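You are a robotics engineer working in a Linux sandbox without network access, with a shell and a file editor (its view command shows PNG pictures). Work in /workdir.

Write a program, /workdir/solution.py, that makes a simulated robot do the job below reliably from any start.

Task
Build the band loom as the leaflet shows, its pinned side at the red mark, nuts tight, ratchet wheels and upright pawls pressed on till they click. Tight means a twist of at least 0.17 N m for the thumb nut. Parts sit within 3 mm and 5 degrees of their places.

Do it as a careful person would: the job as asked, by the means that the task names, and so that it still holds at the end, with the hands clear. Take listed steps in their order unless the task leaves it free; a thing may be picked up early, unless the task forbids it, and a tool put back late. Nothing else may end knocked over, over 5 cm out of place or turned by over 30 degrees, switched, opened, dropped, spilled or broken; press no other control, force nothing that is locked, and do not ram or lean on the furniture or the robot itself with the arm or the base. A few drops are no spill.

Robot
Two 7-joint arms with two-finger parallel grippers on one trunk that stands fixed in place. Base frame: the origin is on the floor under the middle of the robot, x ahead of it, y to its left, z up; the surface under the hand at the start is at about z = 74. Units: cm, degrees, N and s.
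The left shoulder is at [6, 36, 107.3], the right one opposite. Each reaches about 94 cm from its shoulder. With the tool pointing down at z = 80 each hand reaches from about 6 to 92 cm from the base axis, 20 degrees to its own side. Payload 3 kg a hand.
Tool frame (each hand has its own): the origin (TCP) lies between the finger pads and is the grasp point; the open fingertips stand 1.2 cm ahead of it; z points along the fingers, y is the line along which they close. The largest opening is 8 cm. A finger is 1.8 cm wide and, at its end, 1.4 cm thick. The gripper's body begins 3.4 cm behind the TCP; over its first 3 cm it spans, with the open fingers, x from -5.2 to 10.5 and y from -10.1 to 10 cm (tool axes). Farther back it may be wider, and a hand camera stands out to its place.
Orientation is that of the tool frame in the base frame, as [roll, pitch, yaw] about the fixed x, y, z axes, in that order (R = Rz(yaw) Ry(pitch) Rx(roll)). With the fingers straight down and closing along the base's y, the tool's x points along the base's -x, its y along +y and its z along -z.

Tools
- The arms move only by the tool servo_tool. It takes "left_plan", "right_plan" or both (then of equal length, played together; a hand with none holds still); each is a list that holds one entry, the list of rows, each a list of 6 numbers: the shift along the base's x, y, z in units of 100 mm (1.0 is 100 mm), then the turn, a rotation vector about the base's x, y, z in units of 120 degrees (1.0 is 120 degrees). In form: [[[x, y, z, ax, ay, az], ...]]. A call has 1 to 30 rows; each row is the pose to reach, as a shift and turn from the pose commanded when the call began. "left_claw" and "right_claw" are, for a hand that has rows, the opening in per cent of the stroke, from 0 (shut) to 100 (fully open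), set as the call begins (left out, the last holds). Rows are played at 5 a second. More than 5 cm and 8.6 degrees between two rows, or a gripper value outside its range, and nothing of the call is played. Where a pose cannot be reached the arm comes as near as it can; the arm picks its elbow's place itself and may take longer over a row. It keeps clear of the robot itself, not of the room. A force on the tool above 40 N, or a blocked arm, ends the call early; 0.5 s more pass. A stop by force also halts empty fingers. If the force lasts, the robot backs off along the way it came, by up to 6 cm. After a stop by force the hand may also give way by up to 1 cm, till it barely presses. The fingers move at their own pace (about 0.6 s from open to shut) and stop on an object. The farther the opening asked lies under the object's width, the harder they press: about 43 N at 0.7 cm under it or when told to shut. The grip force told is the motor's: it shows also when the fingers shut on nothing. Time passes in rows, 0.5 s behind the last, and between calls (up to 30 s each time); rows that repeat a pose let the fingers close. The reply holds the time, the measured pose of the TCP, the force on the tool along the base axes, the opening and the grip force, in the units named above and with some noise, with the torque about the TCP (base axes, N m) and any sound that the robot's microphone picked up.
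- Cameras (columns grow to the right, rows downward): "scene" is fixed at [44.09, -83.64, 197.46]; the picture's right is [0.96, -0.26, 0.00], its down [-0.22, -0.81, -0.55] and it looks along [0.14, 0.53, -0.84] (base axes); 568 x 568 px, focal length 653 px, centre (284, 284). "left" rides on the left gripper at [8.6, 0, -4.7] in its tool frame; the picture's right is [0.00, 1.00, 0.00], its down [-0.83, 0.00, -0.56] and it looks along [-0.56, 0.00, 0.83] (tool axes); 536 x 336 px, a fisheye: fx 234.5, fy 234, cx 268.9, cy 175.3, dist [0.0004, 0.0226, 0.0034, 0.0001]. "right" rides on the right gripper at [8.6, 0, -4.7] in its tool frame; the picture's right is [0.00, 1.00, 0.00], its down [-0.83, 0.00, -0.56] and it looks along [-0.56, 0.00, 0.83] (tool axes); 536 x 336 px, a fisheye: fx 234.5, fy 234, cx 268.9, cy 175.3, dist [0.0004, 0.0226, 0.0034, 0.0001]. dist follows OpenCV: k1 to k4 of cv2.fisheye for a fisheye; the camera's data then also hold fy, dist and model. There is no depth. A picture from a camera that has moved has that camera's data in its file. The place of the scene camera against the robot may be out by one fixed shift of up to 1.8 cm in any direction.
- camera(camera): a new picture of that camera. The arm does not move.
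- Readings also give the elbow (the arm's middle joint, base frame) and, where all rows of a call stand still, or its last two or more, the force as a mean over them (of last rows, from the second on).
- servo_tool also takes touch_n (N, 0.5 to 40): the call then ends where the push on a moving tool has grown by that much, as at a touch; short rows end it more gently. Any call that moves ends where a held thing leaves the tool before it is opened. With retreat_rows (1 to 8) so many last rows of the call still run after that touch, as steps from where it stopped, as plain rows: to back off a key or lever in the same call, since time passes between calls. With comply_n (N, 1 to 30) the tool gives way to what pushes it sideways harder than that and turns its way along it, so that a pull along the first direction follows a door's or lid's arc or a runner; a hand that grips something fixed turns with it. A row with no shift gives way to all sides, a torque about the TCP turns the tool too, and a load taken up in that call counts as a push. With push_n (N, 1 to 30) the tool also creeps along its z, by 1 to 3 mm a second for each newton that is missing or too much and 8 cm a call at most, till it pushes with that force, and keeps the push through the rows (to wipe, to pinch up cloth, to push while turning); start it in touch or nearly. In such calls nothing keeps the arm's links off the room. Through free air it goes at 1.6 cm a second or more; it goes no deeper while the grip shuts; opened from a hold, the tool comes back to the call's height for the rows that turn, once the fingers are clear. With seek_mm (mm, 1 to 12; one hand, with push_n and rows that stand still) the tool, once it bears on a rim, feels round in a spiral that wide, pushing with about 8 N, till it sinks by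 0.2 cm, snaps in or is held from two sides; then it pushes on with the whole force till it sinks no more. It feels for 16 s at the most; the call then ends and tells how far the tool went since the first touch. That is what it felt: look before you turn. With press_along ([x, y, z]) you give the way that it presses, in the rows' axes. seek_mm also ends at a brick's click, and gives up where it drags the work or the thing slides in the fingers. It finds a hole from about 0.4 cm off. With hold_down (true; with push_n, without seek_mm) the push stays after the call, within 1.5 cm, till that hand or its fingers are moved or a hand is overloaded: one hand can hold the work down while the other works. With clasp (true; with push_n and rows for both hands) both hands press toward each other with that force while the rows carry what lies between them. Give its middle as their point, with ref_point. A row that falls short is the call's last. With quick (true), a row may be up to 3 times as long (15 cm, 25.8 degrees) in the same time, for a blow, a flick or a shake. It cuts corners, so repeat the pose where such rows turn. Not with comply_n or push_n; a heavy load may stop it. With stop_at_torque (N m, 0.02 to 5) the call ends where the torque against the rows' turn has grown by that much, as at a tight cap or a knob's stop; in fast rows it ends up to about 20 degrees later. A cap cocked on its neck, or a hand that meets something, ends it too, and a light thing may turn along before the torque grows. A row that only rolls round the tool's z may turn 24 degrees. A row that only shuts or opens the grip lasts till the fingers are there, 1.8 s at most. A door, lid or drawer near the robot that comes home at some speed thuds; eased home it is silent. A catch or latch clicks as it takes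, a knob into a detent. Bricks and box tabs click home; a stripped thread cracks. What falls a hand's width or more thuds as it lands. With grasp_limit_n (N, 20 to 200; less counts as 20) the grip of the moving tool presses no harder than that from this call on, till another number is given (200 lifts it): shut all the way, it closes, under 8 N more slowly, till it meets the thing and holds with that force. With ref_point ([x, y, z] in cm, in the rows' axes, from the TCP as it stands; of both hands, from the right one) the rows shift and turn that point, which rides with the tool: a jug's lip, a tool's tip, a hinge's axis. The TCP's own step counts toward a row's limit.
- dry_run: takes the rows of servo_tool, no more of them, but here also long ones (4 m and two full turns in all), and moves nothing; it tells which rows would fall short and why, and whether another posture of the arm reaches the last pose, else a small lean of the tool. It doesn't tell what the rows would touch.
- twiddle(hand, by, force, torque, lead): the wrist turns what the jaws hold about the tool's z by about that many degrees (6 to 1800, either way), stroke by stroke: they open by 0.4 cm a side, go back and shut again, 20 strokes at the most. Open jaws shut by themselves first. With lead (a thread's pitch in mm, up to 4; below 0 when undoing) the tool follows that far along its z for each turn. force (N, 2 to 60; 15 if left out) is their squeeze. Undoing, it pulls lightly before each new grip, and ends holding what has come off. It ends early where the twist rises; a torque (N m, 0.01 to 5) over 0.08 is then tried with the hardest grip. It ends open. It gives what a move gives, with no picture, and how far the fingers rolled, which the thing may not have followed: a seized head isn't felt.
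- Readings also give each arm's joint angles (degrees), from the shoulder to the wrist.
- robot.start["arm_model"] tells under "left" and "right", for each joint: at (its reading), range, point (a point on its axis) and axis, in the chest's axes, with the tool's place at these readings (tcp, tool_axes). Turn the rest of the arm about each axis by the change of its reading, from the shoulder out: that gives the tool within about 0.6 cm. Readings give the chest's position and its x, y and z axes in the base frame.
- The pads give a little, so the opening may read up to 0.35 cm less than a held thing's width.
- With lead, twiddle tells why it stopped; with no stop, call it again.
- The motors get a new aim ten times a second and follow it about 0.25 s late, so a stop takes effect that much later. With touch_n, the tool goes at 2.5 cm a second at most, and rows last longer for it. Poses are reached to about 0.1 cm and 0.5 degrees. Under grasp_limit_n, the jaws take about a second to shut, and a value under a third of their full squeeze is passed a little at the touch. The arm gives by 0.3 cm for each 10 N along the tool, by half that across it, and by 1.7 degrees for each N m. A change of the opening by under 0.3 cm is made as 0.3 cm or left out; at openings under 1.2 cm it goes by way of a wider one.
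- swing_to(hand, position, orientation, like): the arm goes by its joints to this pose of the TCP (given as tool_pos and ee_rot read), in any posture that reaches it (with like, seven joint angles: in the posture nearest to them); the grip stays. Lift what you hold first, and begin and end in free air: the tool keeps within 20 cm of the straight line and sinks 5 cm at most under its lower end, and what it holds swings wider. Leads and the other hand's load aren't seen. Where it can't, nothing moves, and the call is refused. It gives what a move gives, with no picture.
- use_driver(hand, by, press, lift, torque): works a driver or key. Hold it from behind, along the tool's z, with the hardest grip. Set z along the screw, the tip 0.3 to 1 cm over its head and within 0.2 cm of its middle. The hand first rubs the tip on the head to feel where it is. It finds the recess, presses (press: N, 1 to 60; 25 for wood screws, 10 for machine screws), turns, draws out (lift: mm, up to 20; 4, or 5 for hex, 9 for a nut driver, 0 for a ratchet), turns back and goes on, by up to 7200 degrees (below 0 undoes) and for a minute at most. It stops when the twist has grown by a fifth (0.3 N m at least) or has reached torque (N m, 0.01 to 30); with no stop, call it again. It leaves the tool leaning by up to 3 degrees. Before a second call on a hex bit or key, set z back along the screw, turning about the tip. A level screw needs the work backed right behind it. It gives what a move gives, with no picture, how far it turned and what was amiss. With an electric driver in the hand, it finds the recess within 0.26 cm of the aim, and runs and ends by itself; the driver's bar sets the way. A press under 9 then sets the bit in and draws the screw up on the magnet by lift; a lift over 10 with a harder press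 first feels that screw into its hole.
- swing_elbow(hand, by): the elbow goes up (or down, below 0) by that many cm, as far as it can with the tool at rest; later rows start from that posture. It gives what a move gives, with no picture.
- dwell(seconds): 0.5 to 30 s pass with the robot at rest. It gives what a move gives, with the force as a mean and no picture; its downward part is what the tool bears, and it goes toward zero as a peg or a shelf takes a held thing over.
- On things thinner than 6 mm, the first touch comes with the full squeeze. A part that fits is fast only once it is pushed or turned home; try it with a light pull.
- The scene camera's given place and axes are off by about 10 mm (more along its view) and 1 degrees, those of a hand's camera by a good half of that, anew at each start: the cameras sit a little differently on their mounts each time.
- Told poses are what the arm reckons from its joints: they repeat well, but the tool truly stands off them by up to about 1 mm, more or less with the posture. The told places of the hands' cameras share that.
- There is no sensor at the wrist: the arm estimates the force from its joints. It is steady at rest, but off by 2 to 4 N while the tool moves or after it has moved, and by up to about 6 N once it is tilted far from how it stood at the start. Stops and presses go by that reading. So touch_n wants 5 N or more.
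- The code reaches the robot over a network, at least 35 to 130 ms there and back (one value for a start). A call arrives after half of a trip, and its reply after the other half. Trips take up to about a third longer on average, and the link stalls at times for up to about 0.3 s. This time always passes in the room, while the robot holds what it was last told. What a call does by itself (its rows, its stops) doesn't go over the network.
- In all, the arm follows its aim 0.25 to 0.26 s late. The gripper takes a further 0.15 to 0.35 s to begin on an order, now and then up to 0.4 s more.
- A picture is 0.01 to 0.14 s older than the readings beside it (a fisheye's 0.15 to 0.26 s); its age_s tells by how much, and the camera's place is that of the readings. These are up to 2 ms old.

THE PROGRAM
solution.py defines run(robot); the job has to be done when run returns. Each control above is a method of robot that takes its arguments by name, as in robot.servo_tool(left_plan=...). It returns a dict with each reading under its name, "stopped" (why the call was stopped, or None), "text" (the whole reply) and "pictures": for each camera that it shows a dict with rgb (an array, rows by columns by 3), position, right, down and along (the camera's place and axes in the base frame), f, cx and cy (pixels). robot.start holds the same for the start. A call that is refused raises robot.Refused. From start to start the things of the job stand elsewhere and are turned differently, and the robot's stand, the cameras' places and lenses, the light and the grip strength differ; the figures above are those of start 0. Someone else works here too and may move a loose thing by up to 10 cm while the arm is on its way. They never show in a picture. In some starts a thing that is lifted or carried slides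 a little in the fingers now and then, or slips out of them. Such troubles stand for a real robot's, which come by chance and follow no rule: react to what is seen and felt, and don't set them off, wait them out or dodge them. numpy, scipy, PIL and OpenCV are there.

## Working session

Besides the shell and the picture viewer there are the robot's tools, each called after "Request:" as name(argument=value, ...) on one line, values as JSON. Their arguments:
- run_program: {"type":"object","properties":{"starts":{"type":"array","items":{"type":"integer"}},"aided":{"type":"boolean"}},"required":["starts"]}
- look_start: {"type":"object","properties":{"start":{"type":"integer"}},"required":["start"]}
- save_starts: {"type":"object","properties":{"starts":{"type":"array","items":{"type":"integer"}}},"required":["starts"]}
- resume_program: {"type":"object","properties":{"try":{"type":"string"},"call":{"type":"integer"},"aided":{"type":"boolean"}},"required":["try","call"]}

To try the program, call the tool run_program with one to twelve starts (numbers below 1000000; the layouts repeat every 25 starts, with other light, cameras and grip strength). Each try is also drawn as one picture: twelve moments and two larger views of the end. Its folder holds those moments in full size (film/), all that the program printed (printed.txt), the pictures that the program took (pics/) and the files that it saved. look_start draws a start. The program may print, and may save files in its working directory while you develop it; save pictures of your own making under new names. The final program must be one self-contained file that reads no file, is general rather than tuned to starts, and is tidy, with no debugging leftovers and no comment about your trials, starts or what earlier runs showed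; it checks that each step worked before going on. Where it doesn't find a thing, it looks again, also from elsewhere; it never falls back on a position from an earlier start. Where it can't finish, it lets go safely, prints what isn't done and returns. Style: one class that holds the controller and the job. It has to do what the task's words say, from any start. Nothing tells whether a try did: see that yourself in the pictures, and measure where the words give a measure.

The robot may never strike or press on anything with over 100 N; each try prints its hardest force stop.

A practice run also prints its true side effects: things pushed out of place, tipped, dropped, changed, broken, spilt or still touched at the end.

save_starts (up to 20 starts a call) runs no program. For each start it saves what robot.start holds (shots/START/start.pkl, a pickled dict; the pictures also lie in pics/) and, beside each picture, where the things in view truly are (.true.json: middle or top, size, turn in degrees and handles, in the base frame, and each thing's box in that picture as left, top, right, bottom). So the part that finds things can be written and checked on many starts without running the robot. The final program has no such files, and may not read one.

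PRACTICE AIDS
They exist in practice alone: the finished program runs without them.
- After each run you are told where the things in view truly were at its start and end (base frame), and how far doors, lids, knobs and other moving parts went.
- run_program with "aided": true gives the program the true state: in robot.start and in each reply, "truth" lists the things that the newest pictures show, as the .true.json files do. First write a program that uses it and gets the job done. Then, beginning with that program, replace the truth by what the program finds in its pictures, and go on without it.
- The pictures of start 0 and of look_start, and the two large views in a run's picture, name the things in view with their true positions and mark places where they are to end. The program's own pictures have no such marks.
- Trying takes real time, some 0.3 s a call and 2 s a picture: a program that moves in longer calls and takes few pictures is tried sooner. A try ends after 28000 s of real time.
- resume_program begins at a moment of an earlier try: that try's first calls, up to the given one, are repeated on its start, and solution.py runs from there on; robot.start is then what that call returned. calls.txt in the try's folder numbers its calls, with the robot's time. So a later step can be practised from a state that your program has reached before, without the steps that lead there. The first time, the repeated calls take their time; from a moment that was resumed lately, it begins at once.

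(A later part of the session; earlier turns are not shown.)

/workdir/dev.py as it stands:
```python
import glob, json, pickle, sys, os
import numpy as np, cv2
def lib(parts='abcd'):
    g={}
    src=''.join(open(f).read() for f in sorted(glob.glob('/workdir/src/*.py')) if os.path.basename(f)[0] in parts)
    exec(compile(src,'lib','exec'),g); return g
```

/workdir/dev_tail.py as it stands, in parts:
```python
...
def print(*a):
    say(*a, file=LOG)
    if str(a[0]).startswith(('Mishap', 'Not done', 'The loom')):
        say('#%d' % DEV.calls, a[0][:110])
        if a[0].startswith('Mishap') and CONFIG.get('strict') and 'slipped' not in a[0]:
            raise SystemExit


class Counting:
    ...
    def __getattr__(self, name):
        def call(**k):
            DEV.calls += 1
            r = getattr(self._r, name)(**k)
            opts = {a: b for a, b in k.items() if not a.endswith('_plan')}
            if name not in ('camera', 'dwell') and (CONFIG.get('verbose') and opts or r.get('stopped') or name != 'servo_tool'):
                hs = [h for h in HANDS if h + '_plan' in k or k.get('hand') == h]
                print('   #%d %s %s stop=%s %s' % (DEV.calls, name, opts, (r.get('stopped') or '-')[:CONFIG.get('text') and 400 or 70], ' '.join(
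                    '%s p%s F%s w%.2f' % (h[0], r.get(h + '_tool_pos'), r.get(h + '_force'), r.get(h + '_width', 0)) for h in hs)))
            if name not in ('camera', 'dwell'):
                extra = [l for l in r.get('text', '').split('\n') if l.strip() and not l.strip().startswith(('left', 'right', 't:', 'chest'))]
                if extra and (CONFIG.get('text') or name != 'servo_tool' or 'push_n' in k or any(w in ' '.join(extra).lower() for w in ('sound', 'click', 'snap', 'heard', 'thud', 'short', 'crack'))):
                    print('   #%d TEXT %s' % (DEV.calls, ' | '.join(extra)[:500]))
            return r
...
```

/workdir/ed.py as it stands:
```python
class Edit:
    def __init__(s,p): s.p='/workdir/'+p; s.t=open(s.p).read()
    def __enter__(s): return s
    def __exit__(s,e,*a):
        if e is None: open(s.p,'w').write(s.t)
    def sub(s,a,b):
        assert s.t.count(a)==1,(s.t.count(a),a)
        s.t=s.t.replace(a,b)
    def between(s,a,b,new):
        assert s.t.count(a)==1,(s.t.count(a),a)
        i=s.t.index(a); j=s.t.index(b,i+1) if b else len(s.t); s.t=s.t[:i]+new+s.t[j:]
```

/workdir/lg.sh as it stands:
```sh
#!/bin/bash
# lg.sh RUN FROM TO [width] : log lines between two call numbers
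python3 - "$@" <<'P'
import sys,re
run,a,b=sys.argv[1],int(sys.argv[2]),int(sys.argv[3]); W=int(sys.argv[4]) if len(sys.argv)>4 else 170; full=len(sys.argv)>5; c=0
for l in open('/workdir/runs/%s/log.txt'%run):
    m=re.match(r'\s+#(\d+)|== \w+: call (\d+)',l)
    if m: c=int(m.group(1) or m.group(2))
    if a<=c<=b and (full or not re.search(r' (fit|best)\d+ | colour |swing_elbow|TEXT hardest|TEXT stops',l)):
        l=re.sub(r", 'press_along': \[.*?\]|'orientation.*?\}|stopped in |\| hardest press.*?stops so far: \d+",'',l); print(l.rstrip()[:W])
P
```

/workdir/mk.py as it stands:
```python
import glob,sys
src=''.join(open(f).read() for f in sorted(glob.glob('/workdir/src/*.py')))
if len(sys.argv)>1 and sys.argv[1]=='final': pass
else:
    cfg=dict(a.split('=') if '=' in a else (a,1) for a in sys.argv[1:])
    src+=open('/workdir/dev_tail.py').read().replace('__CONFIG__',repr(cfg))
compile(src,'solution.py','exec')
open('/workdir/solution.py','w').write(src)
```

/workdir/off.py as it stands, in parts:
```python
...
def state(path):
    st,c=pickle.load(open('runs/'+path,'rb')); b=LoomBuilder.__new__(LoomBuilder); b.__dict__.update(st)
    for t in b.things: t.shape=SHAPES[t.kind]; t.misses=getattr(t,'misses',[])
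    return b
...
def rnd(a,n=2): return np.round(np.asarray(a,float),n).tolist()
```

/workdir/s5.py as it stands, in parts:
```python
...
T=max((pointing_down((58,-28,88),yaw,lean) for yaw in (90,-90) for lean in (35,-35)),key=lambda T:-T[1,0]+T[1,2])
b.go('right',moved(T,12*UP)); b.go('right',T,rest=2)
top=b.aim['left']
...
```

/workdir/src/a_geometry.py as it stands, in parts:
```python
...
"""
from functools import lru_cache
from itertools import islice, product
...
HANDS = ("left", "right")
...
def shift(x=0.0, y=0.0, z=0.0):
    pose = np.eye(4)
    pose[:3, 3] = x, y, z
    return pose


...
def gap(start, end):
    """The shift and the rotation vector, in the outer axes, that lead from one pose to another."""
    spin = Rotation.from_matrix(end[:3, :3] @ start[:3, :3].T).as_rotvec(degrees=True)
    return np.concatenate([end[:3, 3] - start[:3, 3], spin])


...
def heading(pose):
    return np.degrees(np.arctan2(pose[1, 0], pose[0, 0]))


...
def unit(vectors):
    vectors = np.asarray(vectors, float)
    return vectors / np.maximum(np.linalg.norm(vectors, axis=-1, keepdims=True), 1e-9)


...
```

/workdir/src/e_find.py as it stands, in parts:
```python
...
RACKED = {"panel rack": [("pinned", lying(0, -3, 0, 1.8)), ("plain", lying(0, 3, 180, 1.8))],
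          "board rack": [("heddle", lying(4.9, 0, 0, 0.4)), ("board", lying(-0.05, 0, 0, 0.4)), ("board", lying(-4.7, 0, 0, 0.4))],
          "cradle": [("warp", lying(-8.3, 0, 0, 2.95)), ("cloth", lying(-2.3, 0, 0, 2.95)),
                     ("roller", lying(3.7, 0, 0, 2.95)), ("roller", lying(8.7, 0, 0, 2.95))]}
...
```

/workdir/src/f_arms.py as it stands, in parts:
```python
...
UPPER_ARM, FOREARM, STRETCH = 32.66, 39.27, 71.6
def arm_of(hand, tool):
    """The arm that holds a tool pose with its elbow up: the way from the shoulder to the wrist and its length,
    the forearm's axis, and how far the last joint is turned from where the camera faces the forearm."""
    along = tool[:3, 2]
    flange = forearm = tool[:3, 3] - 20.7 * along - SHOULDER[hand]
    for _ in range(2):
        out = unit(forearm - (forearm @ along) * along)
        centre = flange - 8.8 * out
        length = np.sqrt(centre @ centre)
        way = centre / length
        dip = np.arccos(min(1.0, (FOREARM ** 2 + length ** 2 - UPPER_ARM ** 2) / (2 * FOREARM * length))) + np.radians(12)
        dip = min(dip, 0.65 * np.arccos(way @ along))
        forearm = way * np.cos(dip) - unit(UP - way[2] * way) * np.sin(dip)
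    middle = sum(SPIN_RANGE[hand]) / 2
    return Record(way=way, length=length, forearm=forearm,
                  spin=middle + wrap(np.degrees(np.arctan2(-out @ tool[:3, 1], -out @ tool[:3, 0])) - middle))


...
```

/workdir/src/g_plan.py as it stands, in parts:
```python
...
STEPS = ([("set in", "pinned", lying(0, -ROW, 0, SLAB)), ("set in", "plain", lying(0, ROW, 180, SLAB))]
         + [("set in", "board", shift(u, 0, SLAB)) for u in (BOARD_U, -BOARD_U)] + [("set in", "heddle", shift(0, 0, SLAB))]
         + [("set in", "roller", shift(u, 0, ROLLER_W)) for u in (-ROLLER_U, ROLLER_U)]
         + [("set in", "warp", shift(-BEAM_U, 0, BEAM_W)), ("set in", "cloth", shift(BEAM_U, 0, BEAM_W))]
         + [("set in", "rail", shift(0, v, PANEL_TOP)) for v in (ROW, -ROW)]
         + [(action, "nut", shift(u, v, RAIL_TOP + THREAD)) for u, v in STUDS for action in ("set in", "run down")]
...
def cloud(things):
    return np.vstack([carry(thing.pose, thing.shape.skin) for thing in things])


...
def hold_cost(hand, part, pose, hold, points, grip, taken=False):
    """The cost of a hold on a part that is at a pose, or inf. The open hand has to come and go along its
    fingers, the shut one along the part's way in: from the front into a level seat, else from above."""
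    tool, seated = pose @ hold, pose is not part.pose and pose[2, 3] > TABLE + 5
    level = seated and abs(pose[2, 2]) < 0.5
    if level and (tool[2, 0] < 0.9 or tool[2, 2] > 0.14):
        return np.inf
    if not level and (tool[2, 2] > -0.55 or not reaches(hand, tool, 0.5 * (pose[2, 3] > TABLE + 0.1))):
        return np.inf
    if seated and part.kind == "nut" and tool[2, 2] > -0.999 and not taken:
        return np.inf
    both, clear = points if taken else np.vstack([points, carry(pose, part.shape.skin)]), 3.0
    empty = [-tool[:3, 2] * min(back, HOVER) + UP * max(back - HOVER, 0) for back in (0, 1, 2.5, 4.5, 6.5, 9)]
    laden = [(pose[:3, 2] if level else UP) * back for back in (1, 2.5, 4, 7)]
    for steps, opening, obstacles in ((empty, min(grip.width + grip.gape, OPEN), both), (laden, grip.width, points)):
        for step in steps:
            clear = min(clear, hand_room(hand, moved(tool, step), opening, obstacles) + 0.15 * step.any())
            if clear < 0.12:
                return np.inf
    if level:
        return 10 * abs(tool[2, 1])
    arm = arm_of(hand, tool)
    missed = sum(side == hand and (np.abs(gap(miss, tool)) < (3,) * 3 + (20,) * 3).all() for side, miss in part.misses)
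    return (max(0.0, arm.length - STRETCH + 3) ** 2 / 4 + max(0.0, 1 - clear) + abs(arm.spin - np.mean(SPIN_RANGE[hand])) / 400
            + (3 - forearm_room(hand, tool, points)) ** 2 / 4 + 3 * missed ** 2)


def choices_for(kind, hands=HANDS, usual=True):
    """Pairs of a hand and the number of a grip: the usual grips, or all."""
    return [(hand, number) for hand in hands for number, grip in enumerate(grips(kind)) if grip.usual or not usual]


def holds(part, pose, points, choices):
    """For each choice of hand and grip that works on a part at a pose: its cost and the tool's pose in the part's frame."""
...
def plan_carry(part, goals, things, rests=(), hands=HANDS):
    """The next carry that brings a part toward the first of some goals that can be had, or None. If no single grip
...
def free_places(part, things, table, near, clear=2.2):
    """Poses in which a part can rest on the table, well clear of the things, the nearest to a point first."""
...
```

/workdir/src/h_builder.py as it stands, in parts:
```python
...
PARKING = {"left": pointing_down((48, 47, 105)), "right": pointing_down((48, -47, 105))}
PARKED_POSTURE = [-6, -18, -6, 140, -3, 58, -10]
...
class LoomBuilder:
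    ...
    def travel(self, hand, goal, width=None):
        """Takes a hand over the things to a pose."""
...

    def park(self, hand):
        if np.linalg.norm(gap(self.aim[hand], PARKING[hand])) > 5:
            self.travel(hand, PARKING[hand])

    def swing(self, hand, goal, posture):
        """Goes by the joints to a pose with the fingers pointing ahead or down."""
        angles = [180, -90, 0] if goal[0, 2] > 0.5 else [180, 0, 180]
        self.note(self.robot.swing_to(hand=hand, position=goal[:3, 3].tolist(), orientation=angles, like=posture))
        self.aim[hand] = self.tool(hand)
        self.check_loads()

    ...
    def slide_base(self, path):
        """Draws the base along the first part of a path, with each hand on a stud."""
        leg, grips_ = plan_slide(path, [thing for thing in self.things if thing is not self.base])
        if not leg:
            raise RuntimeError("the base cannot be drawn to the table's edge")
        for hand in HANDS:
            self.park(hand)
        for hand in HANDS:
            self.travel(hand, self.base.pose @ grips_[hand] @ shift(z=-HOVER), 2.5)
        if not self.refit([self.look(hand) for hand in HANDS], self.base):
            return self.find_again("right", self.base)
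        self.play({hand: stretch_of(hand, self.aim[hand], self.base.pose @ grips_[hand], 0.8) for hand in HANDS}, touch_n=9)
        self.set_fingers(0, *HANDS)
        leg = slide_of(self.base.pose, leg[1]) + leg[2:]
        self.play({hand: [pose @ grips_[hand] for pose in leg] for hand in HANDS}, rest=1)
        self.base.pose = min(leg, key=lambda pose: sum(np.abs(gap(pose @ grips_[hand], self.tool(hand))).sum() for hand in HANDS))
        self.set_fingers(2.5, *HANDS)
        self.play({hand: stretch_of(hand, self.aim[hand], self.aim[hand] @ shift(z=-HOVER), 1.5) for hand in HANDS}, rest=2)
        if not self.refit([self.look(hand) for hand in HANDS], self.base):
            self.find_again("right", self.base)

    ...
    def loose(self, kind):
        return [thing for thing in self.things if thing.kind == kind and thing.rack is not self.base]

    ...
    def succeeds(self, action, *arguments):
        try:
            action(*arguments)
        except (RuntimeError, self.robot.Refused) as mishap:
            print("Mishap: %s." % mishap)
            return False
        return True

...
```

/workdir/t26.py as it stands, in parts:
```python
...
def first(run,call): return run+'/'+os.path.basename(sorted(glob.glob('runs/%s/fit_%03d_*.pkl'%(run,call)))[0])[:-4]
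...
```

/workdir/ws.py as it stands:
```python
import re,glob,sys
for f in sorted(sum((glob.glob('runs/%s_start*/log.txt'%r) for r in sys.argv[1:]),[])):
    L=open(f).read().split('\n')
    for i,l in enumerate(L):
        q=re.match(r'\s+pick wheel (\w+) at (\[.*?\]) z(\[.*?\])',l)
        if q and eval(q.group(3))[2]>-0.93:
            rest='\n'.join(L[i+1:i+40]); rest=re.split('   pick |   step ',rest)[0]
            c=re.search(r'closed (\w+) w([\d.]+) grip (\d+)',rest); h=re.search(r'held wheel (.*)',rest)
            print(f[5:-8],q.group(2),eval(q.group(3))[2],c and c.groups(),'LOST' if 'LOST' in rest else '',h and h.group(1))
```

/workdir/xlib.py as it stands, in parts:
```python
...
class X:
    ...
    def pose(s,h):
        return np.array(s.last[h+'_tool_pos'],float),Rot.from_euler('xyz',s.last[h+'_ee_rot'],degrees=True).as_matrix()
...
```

Request:
resume_program(try="040_start214", call=990)

```text
start 214: the program ran to its end; ended at 2489 s after 207 calls; force stops 0; side effects: none; picture: runs/041_start214/film.png
truly, at the start (base frame, cm): loom base middle [73.0, -6.1, 80.5], turned -94.0 degrees; pinned side panel middle [77.6, 16.8, 79.3], turned -5.0 degrees; plain side panel middle [78.1, 23.3, 79.3], turned 175.0 degrees; end board middle [84.0, 40.5, 76.9], turned -91.0 degrees; end board middle [83.9, 35.8, 76.9], turned -91.0 degrees; rigid heddle middle [83.8, 30.8, 82.2], turned -91.0 degrees; warp beam middle [69.2, -30.0, 76.9], turned -83.0 degrees; guide roller middle [71.3, -41.9, 76.9], turned -83.0 degrees; top rail middle [55.4, -3.8, 74.6], turned -88.0 degrees; cloth beam middle [69.9, -36.0, 76.9], turned -83.0 degrees; guide roller middle [71.9, -46.8, 76.9], turned -83.0 degrees; top rail middle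 [60.8, -5.2, 74.6], turned -91.0 degrees; ratchet wheel middle [89.1, -26.5, 75.1], turned -164.0 degrees; pawl middle [57.9, 34.0, 74.6], turned 46.0 degrees; ratchet wheel middle [88.3, -36.4, 75.1], turned -173.0 degrees; pawl middle [57.5, 27.5, 74.6], turned -60.0 degrees
truly, at the end (base frame, cm): loom base middle [60.1, -3.1, 80.5], turned -91.0 degrees; pinned side panel middle [54.8, -3.0, 79.5], turned -91.0 degrees; plain side panel middle [64.8, -3.2, 79.5], turned 89.0 degrees; end board middle [59.7, -15.3, 78.5], turned 89.0 degrees; end board middle [60.3, 9.1, 78.5], turned 89.0 degrees; rigid heddle middle [60.1, -3.0, 83.8], turned -91.0 degrees; warp beam middle [59.7, 6.8, 83.7], turned -91.0 degrees; guide roller middle [60.0, -7.9, 83.9], turned -91.0 degrees; top rail middle [64.8, -3.1, 85.1], turned -91.0 degrees; cloth beam middle [59.2, -12.8, 83.7], turned -92.0 degrees; guide roller middle [60.3, 1.7, 83.9], turned 89.0 degrees; top rail middle [55.4, -2.9, 85.1], turned -91.0 degrees; ratchet wheel middle [53.1, -12.7, 83.7], turned -92.0 degrees; pawl middle [53.8, -9.7, 81.9], turned -91.0 degrees; ratchet wheel middle [53.6, 6.9, 83.7], turned 89.0 degrees; pawl middle [54.1, 3.8, 81.9], turned -91.0 degrees
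#1063 Mishap: the pawl has not clicked.
#1197 The loom is built.
```

```bash
cd /workdir && ./lg.sh 041_start214 1050 1160 150 full | grep -v "colour\|lined" | head -50; cat o0.txt | tail -2; cat o1.txt | cut -c1-120; python3 ws.py 040 | tail -30
```

```text
   #1050 fit4 base share 0.79 n418 step [0.03, 0.08, 0.01, 0.02, 0.0, -0.21]
   #1050 on pin True [0.0, -0.01, 0.03, 0.17, -0.35, 0.81]
   seated pawl off [0.0, -0.01, 0.03, 0.17, -0.35, 0.81]
   #1055 servo_tool {'touch_n': 6} stop=row 6 (left hand): the force on the tool changed by as much l p[51.85, 3.95, 80.5] F[-0.3, 1.3, -0.6] w0.00
   #1063 closed True w1.73 grip 25 off [0.0, -0.03, -0.0] q[63, 42, -12, 130, -126, 78, -1]
Mishap: the pawl has not clicked.
== rec1063: call 1063 t=2214 cpu=33
   #1070 swing_to {'hand': 'left', 'position': [72.0, 30.0, 105.0],  stop=- l p[71.97, 30.05, 105.03] F[1.2, 0.8, -2.4] w1.73
   #1073 held pawl [0.08, -0.05, 0.17, 0.01, 0.02, 4.84] SLID share 0.93
   FIND AGAIN base
   #1081 best5 of 1 (base) share 0.75 n1080 step [0.31, 0.02, -0.04, 0.02, 0.09, 0.06]
   found base moved [0.3, 0.0, -0.0, 0.0, 0.1, 0.1]
== 27: call 1081 t=2255 cpu=34
   step press on pawl
   pick pawl left at [55.9, 26.6, 75.5] z[0.0, -0.0, -1.0] w1.8 cost 0.9 -> [54.6, 3.8, 80.5]
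   #1085 best6 of 1 (pawl) share 0.94 n63 step [-0.03, -0.05, -0.0, 0.0, 0.0, -0.66]
   #1089 closed True w1.73 grip 25 off [0.03, -0.08, -0.01] q[11, 30, 0, 133, 0, 17, -139]
   #1092 swing_to {'hand': 'left', 'position': [74.0, 14.0, 104.0],  stop=- l p[74.03, 13.97, 103.95] F[0.7, 1.1, -1.2] w1.73
   #1096 best7 of 1 (base) share 0.71 n645 step [-0.06, 0.03, 0.09, 0.05, -0.08, -0.2]
   #1100 closed True w1.44 grip 25 off [0.0, 0.01, -0.0] q[22, 42, 14, 88, -12, 50, -47]
   #1102 held pawl [0.03, 0.02, -0.06, 0.0, -0.17, -1.94] share 0.95
   #1102 fit8 base share 0.86 n468 step [0.08, -0.03, -0.04, 0.02, -0.01, 0.11]
   #1104 servo_tool {'touch_n': 7} stop=row 8 (left hand): the force on the tool changed by as much l p[52.91, 3.85, 79.95] F[-1.4, 0.0, -0.1] w1.73
   #1105 TEXT heard: snap
   seated pawl off [-0.03, 0.01, -0.14, 0.08, 0.04, -0.26]
   #1113 fit9 base share 0.83 n611 step [-0.03, 0.09, -0.01, 0.04, 0.0, -0.36]
   #1113 fit10 pawl share 0.88 n81 step [-0.05, -0.0, -0.01, 0.2, 0.18, -0.14]
   #1113 sits pawl True
   #1120 swing_to {'hand': 'left', 'position': [72.0, 30.0, 105.0],  stop=- l p[72.03, 30.02, 105.05] F[0.1, -0.7, 0.3] w2.92
== 28: call 1121 t=2339 cpu=39
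   step press on pawl
   pick pawl left at [75.8, 0.8, 75.4] z[-0.0, 0.0, -1.0] w1.8 cost 4.1 -> [60.7, 0.7, 100.0]
   #1124 best11 of 1 (pawl) share 0.95 n62 step [0.13, 0.04, 0.01, -0.01, -0.0, 0.03]
   #1128 closed True w1.73 grip 25 off [-0.05, -0.03, -0.03] q[24, 71, 4, 50, -4, 57, 73]
   TAKE OVER pawl [60.67, 0.72, 99.98] rpy [-97.0, -0.0, -178.1]
   #1132 held pawl [0.03, 0.01, -0.05, 0.01, 0.06, -0.37] share 0.98
   #1136 fit12 (pawl) share 0.96 n88 step [0.01, 0.08, 0.17, -0.11, 0.45, 0.24]
   #1140 closed True w4.50 grip 25 off [0.04, -0.05, 0.05] q[10, 22, 7, 117, 95, 72, 39]
   #1143 swing_elbow {'hand': 'left', 'by': 20} stop=- l p[60.05, 14.75, 101.64] F[1.7, 0.0, -0.7] w2.92
   #1144 swing_elbow {'hand': 'left', 'by': 20} stop=- l p[60.05, 14.74, 101.63] F[2.6, -0.1, 0.3] w2.92
   #1149 held pawl [-0.05, 0.01, 0.01, -0.07, -0.39, -0.29] share 1.00
   #1151 servo_tool {'touch_n': 6} stop=row 7 (right hand): the force on the tool changed by as muc r p[76.48, -6.29, 75.69] F[0.6, 0.3, 0.7] w4.46
   pick pawl right at [74.5, -6.0, 75.6] z[-0.17, 0.0, -0.98] w1.8 cost 2.1 -> [54.2, -9.7, 80.5]
   #1156 best13 of 1 (pawl) share 0.89 n83 step [0.01, -0.06, 0.01, 0.0, 0.0, -0.94]
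   #1160 closed True w1.73 grip 25 off [0.03, 0.03, 0.02] q[19, 69, 5, 52, -1, 67, -156]
214 [0.92, 0.88] 2nd 0.46/0.31 [-26.0, 36.0] sh 0.20 | panel 0.90
223 [0.9, 0.89] base 0.62 | 2nd 0.43/0.36 [-19.0, 25.0] sh 0.21 | panel 0.89
101 [0.91, 0.91] base 0.51 | 2nd 0.45/0.29 [-21.0, 26.0] sh 0.19 | panel 0.89
105 [0.92, 0.92] 2nd 0.48/0.29 [-19.0, 38.0] sh 0.21 | panel 0.90
107 [0.94, 0.89] base 0.43 | base 0.31 | base 0.19 | 2nd 0.52/0.23 [-26.0, 35.0] sh 0.19 | panel 0.88
117 [0.9, 0.92] base 0.57 | 2nd 0.53/0.23 [-21.0, 32.0] sh 0.20 | panel 0.90
119 [0.92, 0.94] base 0.57 | 2nd 0.52/0.22 [-18.0, 32.0] sh 0.20 | panel 0.92
121 [0.92, 0.87] base 0.58 | 2nd 0.47/0.29 [-16.0, 36.0] sh 0.18 | panel 0.89
204 [0.85, 0.95] base 0.50 | 2nd 0.54/0.20 [-17.0, 31.0] sh 0.18 | panel 0.89
209 [0.93, 0.88] base 0.59 | 2nd 0.44/0.34 [-27.0, 27.0] sh 0.23 | panel 0.91
211 [0.91, 0.93] base 0.59 | 2nd 0.44/0.29 [-21.0, 35.0] sh 0.22 | panel 0.92
213 [0.88, 0.92] base 0.52 | 2nd 0.53/0.24 [-18.0, 35.0] sh 0.15 | panel 0.88
215 [0.9, 0.93] 2nd 0.51/0.23 [-19.0, 40.0] sh 0.17 | panel 0.90
224 [0.94, 0.89] 2nd 0.53/0.27 [-12.0, 55.0] sh 0.32 | panel 0.88
040_start208 [91.7, -36.5, 76.4] -0.91 ('True', '2.27', '37')  [-0.14, -0.0, 0.03, -0.11, 0.02, 0.31] share 0.65
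040_start208 [91.9, -27.8, 76.5] -0.87 ('True', '2.27', '37')  [-0.07, 0.02, -0.0, 0.07, 0.09, -0.08] share 0.69
040_start208 [68.6, -18.5, 77.1] -0.87 ('True', '2.28', '37')  [-0.25, 0.02, -0.24, 0.07, 0.38, 5.23] SLID share 0.80
040_start209 [88.6, -20.2, 76.6] -0.87 None  None
040_start210 [89.7, -51.2, 76.4] -0.91 ('True', '2.30', '32')  [-0.03, -0.0, 0.05, 0.0, -0.11, -0.07] share 0.72
040_start212 [90.4, -50.0, 76.5] -0.84 ('True', '2.26', '37')  [-0.2, 0.0, 0.07, -0.05, -0.03, 0.24] share 0.86
040_start214 [68.1, -12.7, 77.3] -0.91 ('True', '4.61', '25')  [-0.05, -0.04, 0.0, -0.05, -0.59, -0.62] share 0.61
040_start215 [94.3, -41.1, 76.5] -0.77 ('True', '2.24', '32')  [-0.07, 0.01, 0.03, -0.05, 0.27, 0.04] share 0.80
```

```bash
cd /workdir && ./lg.sh 040_start209 225 275 190 full | grep -v "colour\|lined" | head -30; echo; ./lg.sh 040_start223 240 262 190 full | grep -v "colour\|lined" | head -20; for s in 202 208 214; do grep -B4 "LOST wheel" runs/040_start$s/log.txt | grep -v "lined\|colour" | cut -c1-210; done
```

```text
   #226 held heddle [-0.18, -0.01, -0.01, 0.05, -0.35, -0.15] share 0.92
   #226 fit30 base share 0.94 n875 step [0.02, -0.01, 0.0, -0.01, 0.01, -0.03]
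   #231 servo_tool {'touch_n': 7} stop=row 7 (left hand): the force on the tool changed by as much l p[64.92, 4.39, 98.33] F[1.1, -0.4, 1.7] w0.59
   #232 TEXT the left tool went since the first touch: [-0.28, -0.01, -0.35]
   #235 held heddle [0.02, -0.0, -0.44, 0.11, -6.69, -0.06] SLID share 0.97
   #235 fit31 base share 0.94 n868 step [-0.0, 0.02, 0.03, 0.01, 0.01, -0.01]
   seated heddle off [0.03, -0.01, 0.21, -0.26, -0.06, -0.28]
   #244 fit32 base share 0.95 n1011 step [0.01, -0.02, 0.02, 0.02, 0.0, 0.01]
   #244 fit33 heddle share 0.97 n64 step [-0.02, -0.02, 0.05, 0.21, 0.05, -0.26]
   #244 sits heddle True
== 05: call 244 t=515 cpu=70
   step set in roller
   pick roller right at [71.6, -29.4, 77.9] z[0.74, 0.0, -0.67] w1.4 cost 5.4 -> [60.2, -0.7, 99.2]
Mishap: the right hand fell short.
== rec247: call 247 t=555 cpu=137
   #253 swing_to {'hand': 'right', 'position': [48.0, -47.0, 105.0],  stop=- r p[48.05, -47.0, 105.01] F[0.3, -0.9, -1.5] w3.70
   FIND AGAIN base
   #256 best34 of 1 (base) share 0.88 n919 step [-0.08, 0.14, -0.02, 0.01, 0.02, -0.04]
   found base moved [-0.1, 0.1, -0.0, 0.0, 0.0, -0.0]
== 05: call 256 t=576 cpu=137
   step set in roller
   pick roller right at [71.6, -34.4, 77.9] z[0.74, -0.01, -0.67] w1.4 cost 5.5 -> [60.2, -0.7, 99.2]
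   #259 best35 of 1 (cradle) share 0.78 n632 step [-0.17, -0.04, -0.04, 0.01, -0.05, -0.19]
   #263 closed True w1.30 grip 31 off [-0.06, 0.03, 0.02] q[-19, 44, 19, 105, -160, 16, -32]
   TAKE OVER roller [60.22, -0.68, 99.22] rpy [-11.5, -18.0, 19.9]
   #268 held roller [-0.08, -0.0, -0.03, -0.02, -0.07, 0.29] share 0.96
   #272 fit36 (roller) share 0.94 n72 step [-0.04, -0.1, 0.15, -0.24, -0.51, -0.0]

   #242 closed True w0.60 grip 31 off [0.01, 0.03, -0.05] q[3, 59, -13, 54, 9, 68, 3]
   #246 held heddle [-0.08, 0.02, -0.07, 0.01, 0.05, 0.07] share 0.98
   #246 fit30 base share 0.96 n1022 step [-0.05, -0.03, 0.0, 0.0, 0.0, 0.03]
   seated heddle off [0.02, 0.05, 0.01, -0.0, 0.16, -0.19]
   #256 fit31 base share 0.94 n1072 step [0.0, 0.01, 0.0, 0.02, 0.03, -0.05]
   #256 fit32 heddle share 0.97 n68 step [-0.05, -0.01, 0.07, 0.21, 0.12, 0.02]
   #256 sits heddle True
== 05: call 256 t=514 cpu=75
   step set in roller
   pick roller right at [70.8, -29.4, 77.8] z[0.74, 0.05, -0.67] w1.4 cost 5.6 -> [60.2, -0.7, 99.2]
Mishap: the right hand fell short.
== rec259: call 259 t=554 cpu=135
   #848 swing_elbow {'hand': 'right', 'by': 20} stop=- r p[88.11, -34.49, 78.76] F[1.0, 1.5, -1.1] w2.30
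   #850 swing_to {'hand': 'right', 'position': [74.0, -14.0, 104.0], 'orientation': [180, -90, 0], 'like': [51, 23, -31, 115, -149, 45, -11]} stop=- r p[74.02, -13.96, 104.01] F[-0.8, 0.6, -0.3] w2.30
   #851 servo_tool {} stop=stopped in row 4 (right hand): the held thing left the tool; the comma r p[64.55, -7.9, 98.53] F[0.9, 2.6, -2.2] w0.00
   #851 TEXT heard: thud | stopped in row 4 (right hand): the held thing left the tool; the commanded pose is now the measured one
   LOST wheel at [66.9, -7.9, 99.0] from [88.1, -34.5, 73.9]
   #919 closed True w2.30 grip 37 off [-0.02, 0.02, -0.0] q[22, 65, 5, 62, -6, 53, -17]
   #922 swing_to {'hand': 'right', 'position': [74.0, -14.0, 104.0], 'orientation': [180, -90, 0], 'like': [51, 23, -31, 115, -149, 45, -11]} stop=- r p[73.96, -14.04, 104.0] F[2.5, 0.5, -2.7] w2.30
   #923 servo_tool {} stop=stopped in row 3 (right hand): the held thing left the tool; the comma r p[66.99, -8.41, 100.52] F[4.0, 0.0, -1.0] w0.00
   #923 TEXT heard: thud | stopped in row 3 (right hand): the held thing left the tool; the commanded pose is now the measured one
   LOST wheel at [69.1, -8.4, 100.5] from [75.0, -2.7, 74.0]
--
   #1023 closed True w2.25 grip 37 off [0.02, -0.01, 0.01] q[28, 65, -5, 61, 6, 53, -21]
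   #1026 swing_to {'hand': 'right', 'position': [74.0, -14.0, 104.0], 'orientation': [180, -90, 0], 'like': [51, 23, -31, 115, -149, 45, -11]} stop=stopped (right hand): the held thing left the tool; the comman
   #1026 TEXT heard: thud | stopped (right hand): the held thing left the tool; the commanded pose is now the measured one
   LOST wheel at [76.4, -14.6, 104.3] from [75.1, -2.7, 74.0]
   #891 closed True w2.27 grip 25 off [-0.04, -0.06, 0.03] q[8, 74, -2, 50, -1, 38, 11]
   #894 swing_to {'hand': 'right', 'position': [74.0, -14.0, 104.0], 'orientation': [180, -90, 0], 'like': [51, 23, -31, 115, -149, 45, -11]} stop=stopped (right hand): the held thing left the tool; the command
   #894 TEXT heard: thud | stopped (right hand): the held thing left the tool; the commanded pose is now the measured one
   LOST wheel at [76.4, -14.2, 104.7] from [89.3, -26.5, 73.9]
```

```bash
cd /workdir && grep -h -A12 "pick.*z\[0\.[5-9]" runs/0[34]*/log.txt | grep "pick.*z\[0\.[5-9]\|closed\|fell short" | grep -A1 "pick.*z\[0\.[5-9]" | grep -v "^--" | sed 's/cost.*//; s/off \[[^]]*\]//; s/^ *//' | paste - - | cut -c1-170 | sort -k5 | head -60; grep -c "fell short" runs/03[28]*/log.txt runs/040*/log.txt | grep -v ":0"
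```

```text
#188 closed True w0.75	pick board left at [61.7, 37.7, 79.0] z[0.52, 0.15, -0.84] w0.8 
#118 closed True w0.74	pick board left at [63.0, 33.1, 79.0] z[0.52, 0.15, -0.84] w0.8 
#203 closed True w0.74	pick board left at [63.1, 38.3, 79.1] z[0.54, 0.06, -0.84] w0.8 
#117 closed True w0.70	pick board left at [63.7, 33.4, 79.0] z[0.57, 0.08, -0.82] w0.8 
#173 closed True w0.72	pick board left at [68.6, 29.6, 78.9] z[0.53, 0.13, -0.84] w0.8 
#132 closed True w0.74	pick board left at [69.8, 25.0, 79.0] z[0.53, 0.13, -0.84] w0.8 
#884 closed True w2.20	pick board left at [70.3, 35.2, 79.0] z[0.52, -0.16, -0.84] w0.8 
#233 closed True w1.26	pick board left at [70.4, 38.7, 79.1] z[0.54, 0.03, -0.84] w0.8 
#152 closed True w0.74	pick board left at [70.5, 48.1, 78.9] z[0.52, -0.15, -0.84] w0.8 
#133 closed True w0.72	pick board left at [70.9, 33.9, 79.0] z[0.57, 0.03, -0.82] w0.8 
#167 closed True w0.74	pick board left at [71.8, 39.7, 79.0] z[0.62, -0.19, -0.77] w0.8 
#158 closed True w0.70	pick board left at [72.4, 39.8, 79.0] z[0.5, -0.22, -0.84] w0.8 
#136 closed True w0.72	pick board left at [74.2, 44.2, 79.0] z[0.51, -0.21, -0.84] w0.8 
#171 closed True w0.74	pick board left at [74.8, 34.0, 79.0] z[0.54, 0.03, -0.84] w0.8 
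#800 closed True w2.24	pick board left at [75.3, 51.2, 79.1] z[0.53, -0.12, -0.84] w0.8 
#156 closed True w0.73	pick board left at [75.4, 29.3, 78.9] z[0.54, 0.04, -0.84] w0.8 
#225 closed True w1.28	pick board left at [75.4, 38.7, 79.0] z[0.5, -0.23, -0.84] w0.8 
#132 closed True w0.71	pick board left at [76.4, 55.8, 79.0] z[0.53, -0.11, -0.84] w0.8 
#139 closed True w0.72	pick board left at [77.5, 43.1, 79.0] z[0.59, -0.26, -0.77] w0.8 
#115 closed True w0.73	pick board left at [78.1, 50.9, 79.0] z[0.56, 0.11, -0.82] w0.8 
#224 closed True w0.73	pick board left at [79.8, 40.6, 78.9] z[0.54, -0.0, -0.84] w0.8 
#118 closed True w0.81	pick board left at [80.0, 36.0, 78.9] z[0.54, -0.01, -0.84] w0.8 
#273 closed False w8.00	pick heddle right at [83.4, -0.1, 75.8] z[0.67, -0.0, -0.74] w7.7 
#301 closed False w8.00	pick heddle right at [83.4, -0.1, 75.8] z[0.67, -0.0, -0.74] w7.7 
#641 closed False w8.00	pick heddle right at [83.4, -0.1, 75.8] z[0.67, -0.0, -0.74] w7.7 
#413 closed False w8.00	pick heddle right at [83.4, -0.1, 75.8] z[0.67, 0.0, -0.74] w7.7 
#753 closed False w8.00	pick heddle right at [83.4, -0.1, 75.8] z[0.67, 0.0, -0.74] w7.7 
#158 closed True w0.74	pick heddle right at [83.5, -0.1, 75.8] z[0.67, -0.0, -0.74] w7.7 
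#329 closed False w8.00	pick heddle right at [83.5, -0.1, 75.8] z[0.67, -0.0, -0.74] w7.7 
#357 closed False w8.00	pick heddle right at [83.5, -0.1, 75.8] z[0.67, -0.0, -0.74] w7.7 
#385 closed False w8.00	pick heddle right at [83.5, -0.1, 75.8] z[0.67, -0.0, -0.74] w7.7 
#613 closed False w8.00	pick heddle right at [83.5, -0.1, 75.8] z[0.67, -0.0, -0.74] w7.7 
#697 closed False w8.00	pick heddle right at [83.5, -0.1, 75.8] z[0.67, -0.0, -0.74] w7.7 
#669 closed False w8.00	pick heddle right at [83.5, -0.1, 75.8] z[0.67, 0.0, -0.74] w7.7 
#725 closed False w8.00	pick heddle right at [83.5, -0.1, 75.8] z[0.67, 0.0, -0.74] w7.7 
#151 closed True w0.73	pick roller right at [70.7, -29.5, 77.8] z[0.74, 0.06, -0.67] w1.4 
#166 closed True w0.71	pick roller right at [71.5, -29.4, 77.8] z[0.74, -0.01, -0.67] w1.4 
#831 closed True w2.22	pick wheel right at [90.8, -14.9, 76.7] z[0.54, 0.03, -0.84] w2.4 
#173 closed True w0.72	pick wheel right at [91.3, -27.7, 76.7] z[0.5, -0.07, -0.87] w2.4 
#175 closed True w0.72	pick wheel right at [92.0, -36.1, 76.7] z[0.5, -0.02, -0.87] w2.4 
#189 closed True w0.74	pick wheel right at [92.0, -36.1, 76.7] z[0.5, -0.02, -0.87] w2.4 
pick board left at [62.9, 33.1, 79.0] z[0.53, 0.14, -0.84] 	pick board left at [61.7, 37.7, 79.0] z[0.52, 0.15, -0.84] 
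pick board left at [68.9, 43.7, 79.0] z[0.52, -0.15, -0.84] 	pick board left at [70.5, 48.1, 79.0] z[0.52, -0.15, -0.84] 
pick board left at [69.3, 46.5, 79.0] z[0.54, -0.06, -0.84] 	pick board left at [69.8, 50.9, 79.1] z[0.54, -0.04, -0.84] 
pick board left at [70.3, 35.2, 79.0] z[0.52, -0.17, -0.84] 	pick board left at [71.8, 39.7, 79.0] z[0.52, -0.16, -0.84] 
pick board left at [70.4, 38.7, 79.1] z[0.54, 0.02, -0.84] 	pick board left at [70.9, 33.9, 78.9] z[0.54, 0.02, -0.84] 
pick board left at [73.9, 27.6, 79.0] z[0.54, -0.05, -0.84] 	pick board left at [68.9, 43.7, 79.0] z[0.52, -0.15, -0.84] w0.8 
pick board left at [74.2, 36.2, 79.0] z[0.52, 0.25, -0.82] 	pick board left at [78.1, 50.9, 79.0] z[0.53, 0.11, -0.84] 
pick board left at [74.8, 34.0, 78.9] z[0.54, 0.02, -0.84] 	pick board left at [75.3, 29.3, 79.0] z[0.54, 0.03, -0.84] 
pick board left at [75.3, 51.2, 79.0] z[0.53, -0.12, -0.84] 	pick board left at [76.4, 55.8, 79.0] z[0.63, -0.13, -0.77] 
pick board left at [75.5, 35.9, 79.0] z[0.5, -0.28, -0.82] w0.8 	pick board left at [75.5, 35.9, 78.9] z[0.5, -0.22, -0.84] w0.8 
pick board left at [79.2, 46.4, 79.0] z[0.53, 0.11, -0.84] 	pick board left at [74.0, 32.2, 79.1] z[0.54, -0.05, -0.84] 
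pick board left at [79.8, 40.6, 78.9] z[0.54, -0.0, -0.84] 	pick board left at [80.0, 35.9, 78.9] z[0.55, -0.01, -0.84] 
pick heddle right at [83.4, -0.1, 75.8] z[0.67, -0.0, -0.74] w7.7 	#489 closed False w8.00
pick heddle right at [83.4, -0.1, 75.8] z[0.67, -0.0, -0.74] w7.7 	#517 closed False w8.00
pick heddle right at [83.4, -0.1, 75.8] z[0.67, -0.0, -0.74] w7.7 	#849 closed False w8.00
pick heddle right at [83.4, -0.1, 75.8] z[0.67, 0.0, -0.74] w7.7 	#461 closed False w8.00
pick heddle right at [83.4, -0.1, 75.8] z[0.67, 0.0, -0.74] w7.7 	#793 closed False w8.00
pick heddle right at [83.5, -0.1, 75.8] z[0.67, -0.0, -0.74] w7.7 	#545 closed False w8.00
pick heddle right at [83.5, -0.1, 75.8] z[0.67, -0.0, -0.74] w7.7 	#573 closed False w8.00
runs/032_start34/log.txt:1
runs/032_start48/log.txt:2
runs/040_start209/log.txt:1
runs/040_start223/log.txt:1
```

```bash
cd /workdir && ./lg.sh 040_start209 262 345 150 full | grep "pick\|closed\|TAKE\|seated\|swing\|Mishap" | head -20; cat > t4.py <<'E'
from off import *
import time
b=state('040_start209/ck_05.pkl'); goal=b.base.pose@STEPS[5][2]
print('base',rnd(b.base.pose[:3,3],1),'goal',rnd(goal[:3,3],1),[(t.kind,rnd(t.pose[:2,3],0),round(heading(t.pose))) for t in b.things if t.kind in RACKED])
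for p in b.loose('roller'):
    pts=cloud([t for t in b.things if t is not p])
    tk=holds(p,p.pose,pts,choices_for('roller')); lv=holds(p,goal,pts,choices_for('roller'))
    print(rnd(p.pose[:3,3],1),'take',sorted(tk),'\n leave',sorted(lv))
    lv2=holds(p,b.base.pose@STEPS[6][2],pts,choices_for('roller')); print(' leave2',sorted(lv2))
rests=list(free_places(p,b.things,b.table,np.array([b.base.pose[0,3]+8,b.base.pose[1,3]/2]))); print(len(rests))
print([(rnd(r[:2,3],0),round(heading(r)),len(holds(p,r,pts,list(lv))),len(holds(p,r,pts,list(tk)))) for r in rests[:30]])
E
python3 t4.py | sed "s/('right', /r/g; s/('left', /l/g"
```

```text
   #263 closed True w1.30 grip 31 off [-0.06, 0.03, 0.02] q[-19, 44, 19, 105, -160, 16, -32]
   TAKE OVER roller [60.22, -0.68, 99.22] rpy [-11.5, -18.0, 19.9]
   #277 closed True w1.27 grip 31 off [-0.05, 0.04, -0.15] q[25, 14, 0, 117, 56, 46, 92]
   pick roller left at [81.0, 12.0, 75.4] z[-0.0, -0.0, -1.0] w1.4 cost 2.1 -> [64.9, 9.3, 84.0]
   #296 closed True w1.27 grip 31 off [0.0, 0.01, 0.02] q[14, 74, 6, 45, -7, 60, -70]
   seated roller off [0.01, 0.07, -0.07, 0.03, -0.07, -0.08]
   pick roller right at [74.0, -29.5, 77.7] z[0.0, -0.0, -1.0] w1.4 cost 0.6 -> [65.0, -0.3, 84.0]
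   #310 swing_elbow {'hand': 'right', 'by': 20} stop=- r p[47.97, -46.99, 104.99] F[0.3, -0.4, 1.6] w2.48
   #311 swing_elbow {'hand': 'right', 'by': 20} stop=- r p[47.96, -46.98, 104.99] F[-0.2, -1.4, 1.5] w2.48
   #318 closed True w1.27 grip 31 off [-0.03, 0.01, -0.05] q[-139, -59, 137, 90, 49, 50, -20]
   #320 swing_elbow {'hand': 'right', 'by': 20} stop=- r p[74.13, -29.45, 80.24] F[-1.2, -0.9, 0.7] w1.27
   #321 swing_elbow {'hand': 'right', 'by': 20} stop=- r p[74.11, -29.42, 80.21] F[-1.1, -1.4, 0.7] w1.27
   seated roller off [-0.01, -0.01, -0.08, -0.12, -0.2, -0.07]
   pick warp right at [76.3, -17.5, 77.4] z[0.24, -0.0, -0.97] w3.8 cost 4.0 -> [64.8, 14.3, 83.8]
   #334 swing_elbow {'hand': 'right', 'by': 20} stop=- r p[65.11, -3.21, 88.37] F[-1.7, -1.4, 1.2] w2.46
   #335 swing_elbow {'hand': 'right', 'by': 20} stop=- r p[65.04, -3.11, 88.34] F[-0.8, -0.9, 0.1] w2.46
   #337 swing_elbow {'hand': 'right', 'by': 20} stop=- r p[75.07, -17.42, 86.78] F[0.0, -0.7, 0.7] w4.86
   #338 swing_elbow {'hand': 'right', 'by': 20} stop=- r p[75.08, -17.43, 86.77] F[-0.1, -0.8, -0.6] w4.86
   #339 swing_elbow {'hand': 'right', 'by': 20} stop=- r p[75.08, -17.43, 86.77] F[0.1, -1.1, -0.1] w4.86
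base [64.9, 4.5, 74.0] goal [64.9, 9.3, 84.0] [('panel rack', [79.0, 29.0], -2), ('board rack', [80.0, 50.0], -102), ('cradle', [74.0, -26.0], -90)]
[74.2, -29.4, 77.0] take [r0), r1), r2), r3), r4), r5), r6), r7), r8), r9), r10), r11), r12), r13), r14), r15), r16), r17), r18), r19), r20), r21), r22), r23), r24), r25), r26), r27), r28), r29)] 
 leave [l0), l5), l11), l17), l22), l26)]
 leave2 [l0), l5), l11), l17), l22), l26), r0), r5), r11), r17), r22), r26)]
[74.1, -34.4, 77.0] take [r0), r1), r2), r3), r4), r5), r6), r7), r8), r9), r10), r11), r12), r13), r14), r15), r16), r17), r18), r19), r20), r21), r22), r23), r24), r25), r26), r27), r28), r29)] 
 leave [l0), l5), l11), l17), l22), l26)]
 leave2 [l0), l5), l11), l17), l22), l26), r0), r5), r11), r17), r22), r26)]
155
[([75.0, 3.0], 0, 0, 0), ([75.0, 0.0], 0, 0, 0), ([75.0, 6.0], 0, 0, 0), ([78.0, 3.0], 0, 0, 0), ([78.0, 0.0], 0, 0, 0), ([75.0, -3.0], 0, 0, 0), ([78.0, 6.0], 0, 0, 0), ([75.0, 9.0], 0, 0, 0), ([78.0, -3.0], 0, 0, 0), ([81.0, 3.0], 0, 0, 0), ([81.0, 3.0], 90, 0, 0), ([81.0, 0.0], 0, 0, 0), ([81.0, 0.0], 90, 0, 0), ([78.0, 9.0], 0, 0, 0), ([75.0, -6.0], 0, 0, 0), ([81.0, 6.0], 0, 0, 0), ([81.0, 6.0], 90, 0, 0), ([81.0, -3.0], 0, 0, 0), ([81.0, -3.0], 90, 0, 0), ([78.0, -6.0], 0, 0, 0), ([75.0, 12.0], 0, 0, 0), ([81.0, 9.0], 0, 0, 0), ([81.0, 9.0], 90, 0, 0), ([78.0, 12.0], 0, 0, 0), ([84.0, 3.0], 0, 0, 0), ([84.0, 3.0], 90, 0, 0), ([84.0, 0.0], 0, 0, 0), ([84.0, 0.0], 90, 0, 0), ([81.0, -6.0], 0, 0, 0), ([81.0, -6.0], 90, 0, 0)]
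```

```bash
cd /workdir && cat > t4.py <<'E'
from off import *
import re,glob
def bend(hand,p,z):
    tool=shift(*p); z=unit(np.array(z)); y=unit(np.cross(z,[1,0,0.01])); tool[:3,:3]=np.array([np.cross(y,z),y,z]).T
    a=arm_of(hand,tool); dip=np.arccos(min(1,(FOREARM**2+a.length**2-UPPER_ARM**2)/(2*FOREARM*a.length)))
    return round(np.degrees(np.arccos(a.way@z)-dip))
rows=[]
for f in glob.glob('runs/03[28]*/log.txt')+glob.glob('runs/04*/log.txt'):
    cur=None
    for l in open(f):
        q=re.match(r'\s+pick (\w+) (\w+) at (\[.*?\]) z(\[.*?\])',l)
        if q: cur=(bend(q[2],eval(q[3]),eval(q[4])),q[1],q[2],f[5:17])
        if cur and ('closed' in l or 'fell short' in l):
            rows.append(cur+(l.strip().split('q[')[-1][:40],)); cur=None
rows.sort(); print(len(rows))
for r in rows[:34]: print(*r)
E
python3 t4.py
```

```text
928
-26 roller right 032_start48/ #225 closed True w1.28
-26 roller right 032_start48/ Mishap: the right hand fell short.
-26 roller right 032_start48/ Mishap: the right hand fell short.
-26 roller right 040_start223 Mishap: the right hand fell short.
-25 roller right 040_start209 -19, 44, 19, 105, -160, 16, -32]
-23 roller right 040_start209 Mishap: the right hand fell short.
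-22 roller right 032_start34/ #233 closed True w1.26
-22 roller right 032_start34/ Mishap: the right hand fell short.
-13 board left 032_start29/ #158 closed True w0.70
-12 board left 032_start29/ #117 closed True w0.70
-12 board left 040_start204 23, 39, -29, 135, -24, -25, 36]
-12 board left 040_start212 60, 67, -60, 123, -34, -30, -89]
-10 board left 032_start40/ #118 closed True w0.74
-10 board left 040_start204 25, 37, -23, 135, -9, -22, 26]
-10 board left 040_start215 30, 39, -33, 138, -17, -24, 42]
-7 board left 040_start202 9, 39, -5, 107, 126, 12, -133]
-7 board left 040_start212 24, 41, -17, 106, -127, 10, -25]
-6 board left 032_start35/ #173 closed True w0.72
-6 board left 032_start40/ #158 closed True w0.74
-6 board left 038_start107 -4, 40, 14, 122, 35, -18, -37]
-6 board left 040_start210 18, 44, -24, 119, -35, -20, -134]
-6 board left 040_start215 48, 49, -52, 130, -48, -26, 84]
-5 board left 038_start107 -12, 40, 12, 125, 10, -17, -18]
-5 board left 038_start116 13, 43, -22, 120, -24, -18, -142]
-4 board left 032_start27/ #203 closed True w0.74
-4 board left 032_start35/ #133 closed True w0.72
-4 board left 040_start210 -6, 40, 4, 122, 3, -15, -4]
-3 board left 038_start100 -3, 44, 0, 115, -10, -15, -174]
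-3 board left 038_start100 14, 48, -24, 107, -60, -19, -113]
-2 board left 038_start119 17, 46, -26, 115, -35, -16, -125]
-2 board left 040_start224 0, 44, 3, 114, 3, -14, -186]
-2 board left 040_start224 14, 45, -14, 111, -35, -14, -139]
-1 board left 038_start120 -33, 44, 32, 118, 46, -15, -70]
-1 board left 040_start213 9, 46, -12, 111, -25, -13, -146]
```

```bash
cd /workdir && python3 - <<'E'
from ed import Edit
with Edit('src/f_arms.py') as e:
    e.sub('''    """The arm that holds a tool pose with its elbow up: the way from the shoulder to the wrist and its length,
    the forearm's axis, and how far the last joint is turned from where the camera faces the forearm."""''','''    """The arm that holds a tool pose with its elbow up: the way from the shoulder to the wrist and its length, the
    forearm's axis, how far the wrist bends down, and how far the last joint is turned from where the camera faces the forearm."""''')
    e.sub('''        dip = np.arccos(min(1.0, (FOREARM ** 2 + length ** 2 - UPPER_ARM ** 2) / (2 * FOREARM * length))) + np.radians(12)
        dip = min(dip, 0.65 * np.arccos(way @ along))
''','''        slope = np.arccos(min(1.0, (FOREARM ** 2 + length ** 2 - UPPER_ARM ** 2) / (2 * FOREARM * length)))
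        dip = min(slope + np.radians(12), 0.65 * np.arccos(way @ along))
''')
    e.sub('forearm=forearm,\n','forearm=forearm, bend=np.degrees(np.arccos(way @ along) - slope),\n')
with Edit('src/g_plan.py') as e:
    e.sub('''** 2 / 4 + 3 * missed ** 2)''','''** 2 / 4 + max(0.0, -14 - arm.bend) + 3 * missed ** 2)''')
with Edit('src/h_builder.py') as e:
    e.sub('''    def park(self, hand):
        if np.linalg.norm(gap(self.aim[hand], PARKING[hand])) > 5:
            self.travel(hand, PARKING[hand])
''','''    def park(self, hand):
        """Takes a hand out of the way, and there unwinds an arm that has got twisted."""
        if np.linalg.norm(gap(self.aim[hand], PARKING[hand])) > 5:
            self.travel(hand, PARKING[hand])
        if np.abs(self.readings[hand + "_joint angles"][:5:2]).max() > 88:
            self.succeeds(self.swing, hand, PARKING[hand], PARKED_POSTURE)
''')
    e.sub('''            self.park(hand)
            if np.abs(self.readings[hand + "_joint angles"][:5:2]).max() > 88:
                self.succeeds(self.swing, hand, PARKING[hand], PARKED_POSTURE)
''','''            self.park(hand)
''')
E
cat > t4.py <<'E'
from off import *
import time
for run in ('040_start209','040_start223'):
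  b=state(run+'/ck_05.pkl'); goal=b.base.pose@STEPS[5][2]
  for p in b.loose('roller')[:1]:
    t0=time.time()
    plan=plan_carry(p,[goal],b.things,free_places(p,b.things,b.table,np.array([b.base.pose[0,3]+8,b.base.pose[1,3]/2])),HANDS)
    print(plan and (round(plan.cost,1),rnd(plan.goal[:3,3]),plan.take.hand,rnd(plan.take.hold[:3,2:].T),plan.first and rnd((p.pose@plan.first.take.hold)[:3,2:].T)),round(time.time()-t0))
E
python3 t4.py; grep -h "swing_to.*'position': \[48" runs/03[28]*/log.txt runs/04*/log.txt | wc -l;  grep -h "closed" runs/038*/log.txt runs/04*/log.txt | grep -o "q\[.*" | python3 -c "
import sys
q=[eval(l[1:]) for l in sys.stdin]; print(len(q),[a for a in q if max(abs(a[0]),abs(a[2]))>88])"
```

```text
(np.float64(39.5), [81.0, 12.0, 74.7], 'left', [[0.35, -0.74, -0.57], [-0.47, 2.59, 0.76]], [[0.67, 0.0, -0.74], [73.32, -29.43, 78.02]]) 28
(np.float64(37.1), [81.0, 12.0, 74.7], 'left', [[-0.28, -0.67, -0.69], [0.37, 4.09, 0.92]], [[0.45, 0.03, -0.89], [72.89, -29.22, 77.86]]) 31
60
933 [[-139, -59, 137, 90, 49, 50, -20], [-134, -58, 145, 90, 46, 31, -10], [-135, -60, 138, 88, 48, 50, -14]]
```

```bash
cd /workdir && head -16 src/a_geometry.py && python3 - <<'E'
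from ed import Edit
with Edit('src/h_builder.py') as e:
    e.sub('''            self.succeeds(self.swing, hand, PARKING[hand], PARKED_POSTURE)
''','''            with suppress(self.robot.Refused):
                self.swing(hand, PARKING[hand], PARKED_POSTURE)
''')
with Edit('src/a_geometry.py') as e:
    e.sub('from functools import','from contextlib import suppress\nfrom functools import')
E
python3 mk.py && cp -r src old/src_0103f && python3 -c "import solution"
```

```text
"""Builds the band loom of the leaflet with a two-armed robot.

Lengths are cm, forces N, angles degrees. A pose is a 4 x 4 matrix. The loom's frame lies on the
table under the middle of the base: u runs along it, v across it away from the red mark, w up.
"""
from functools import lru_cache
from itertools import islice, product
from types import SimpleNamespace as Record

import cv2
import numpy as np
from scipy.spatial import cKDTree
from scipy.spatial.transform import Rotation

HANDS = ("left", "right")
OTHER = {"left": "right", "right": "left"}
```

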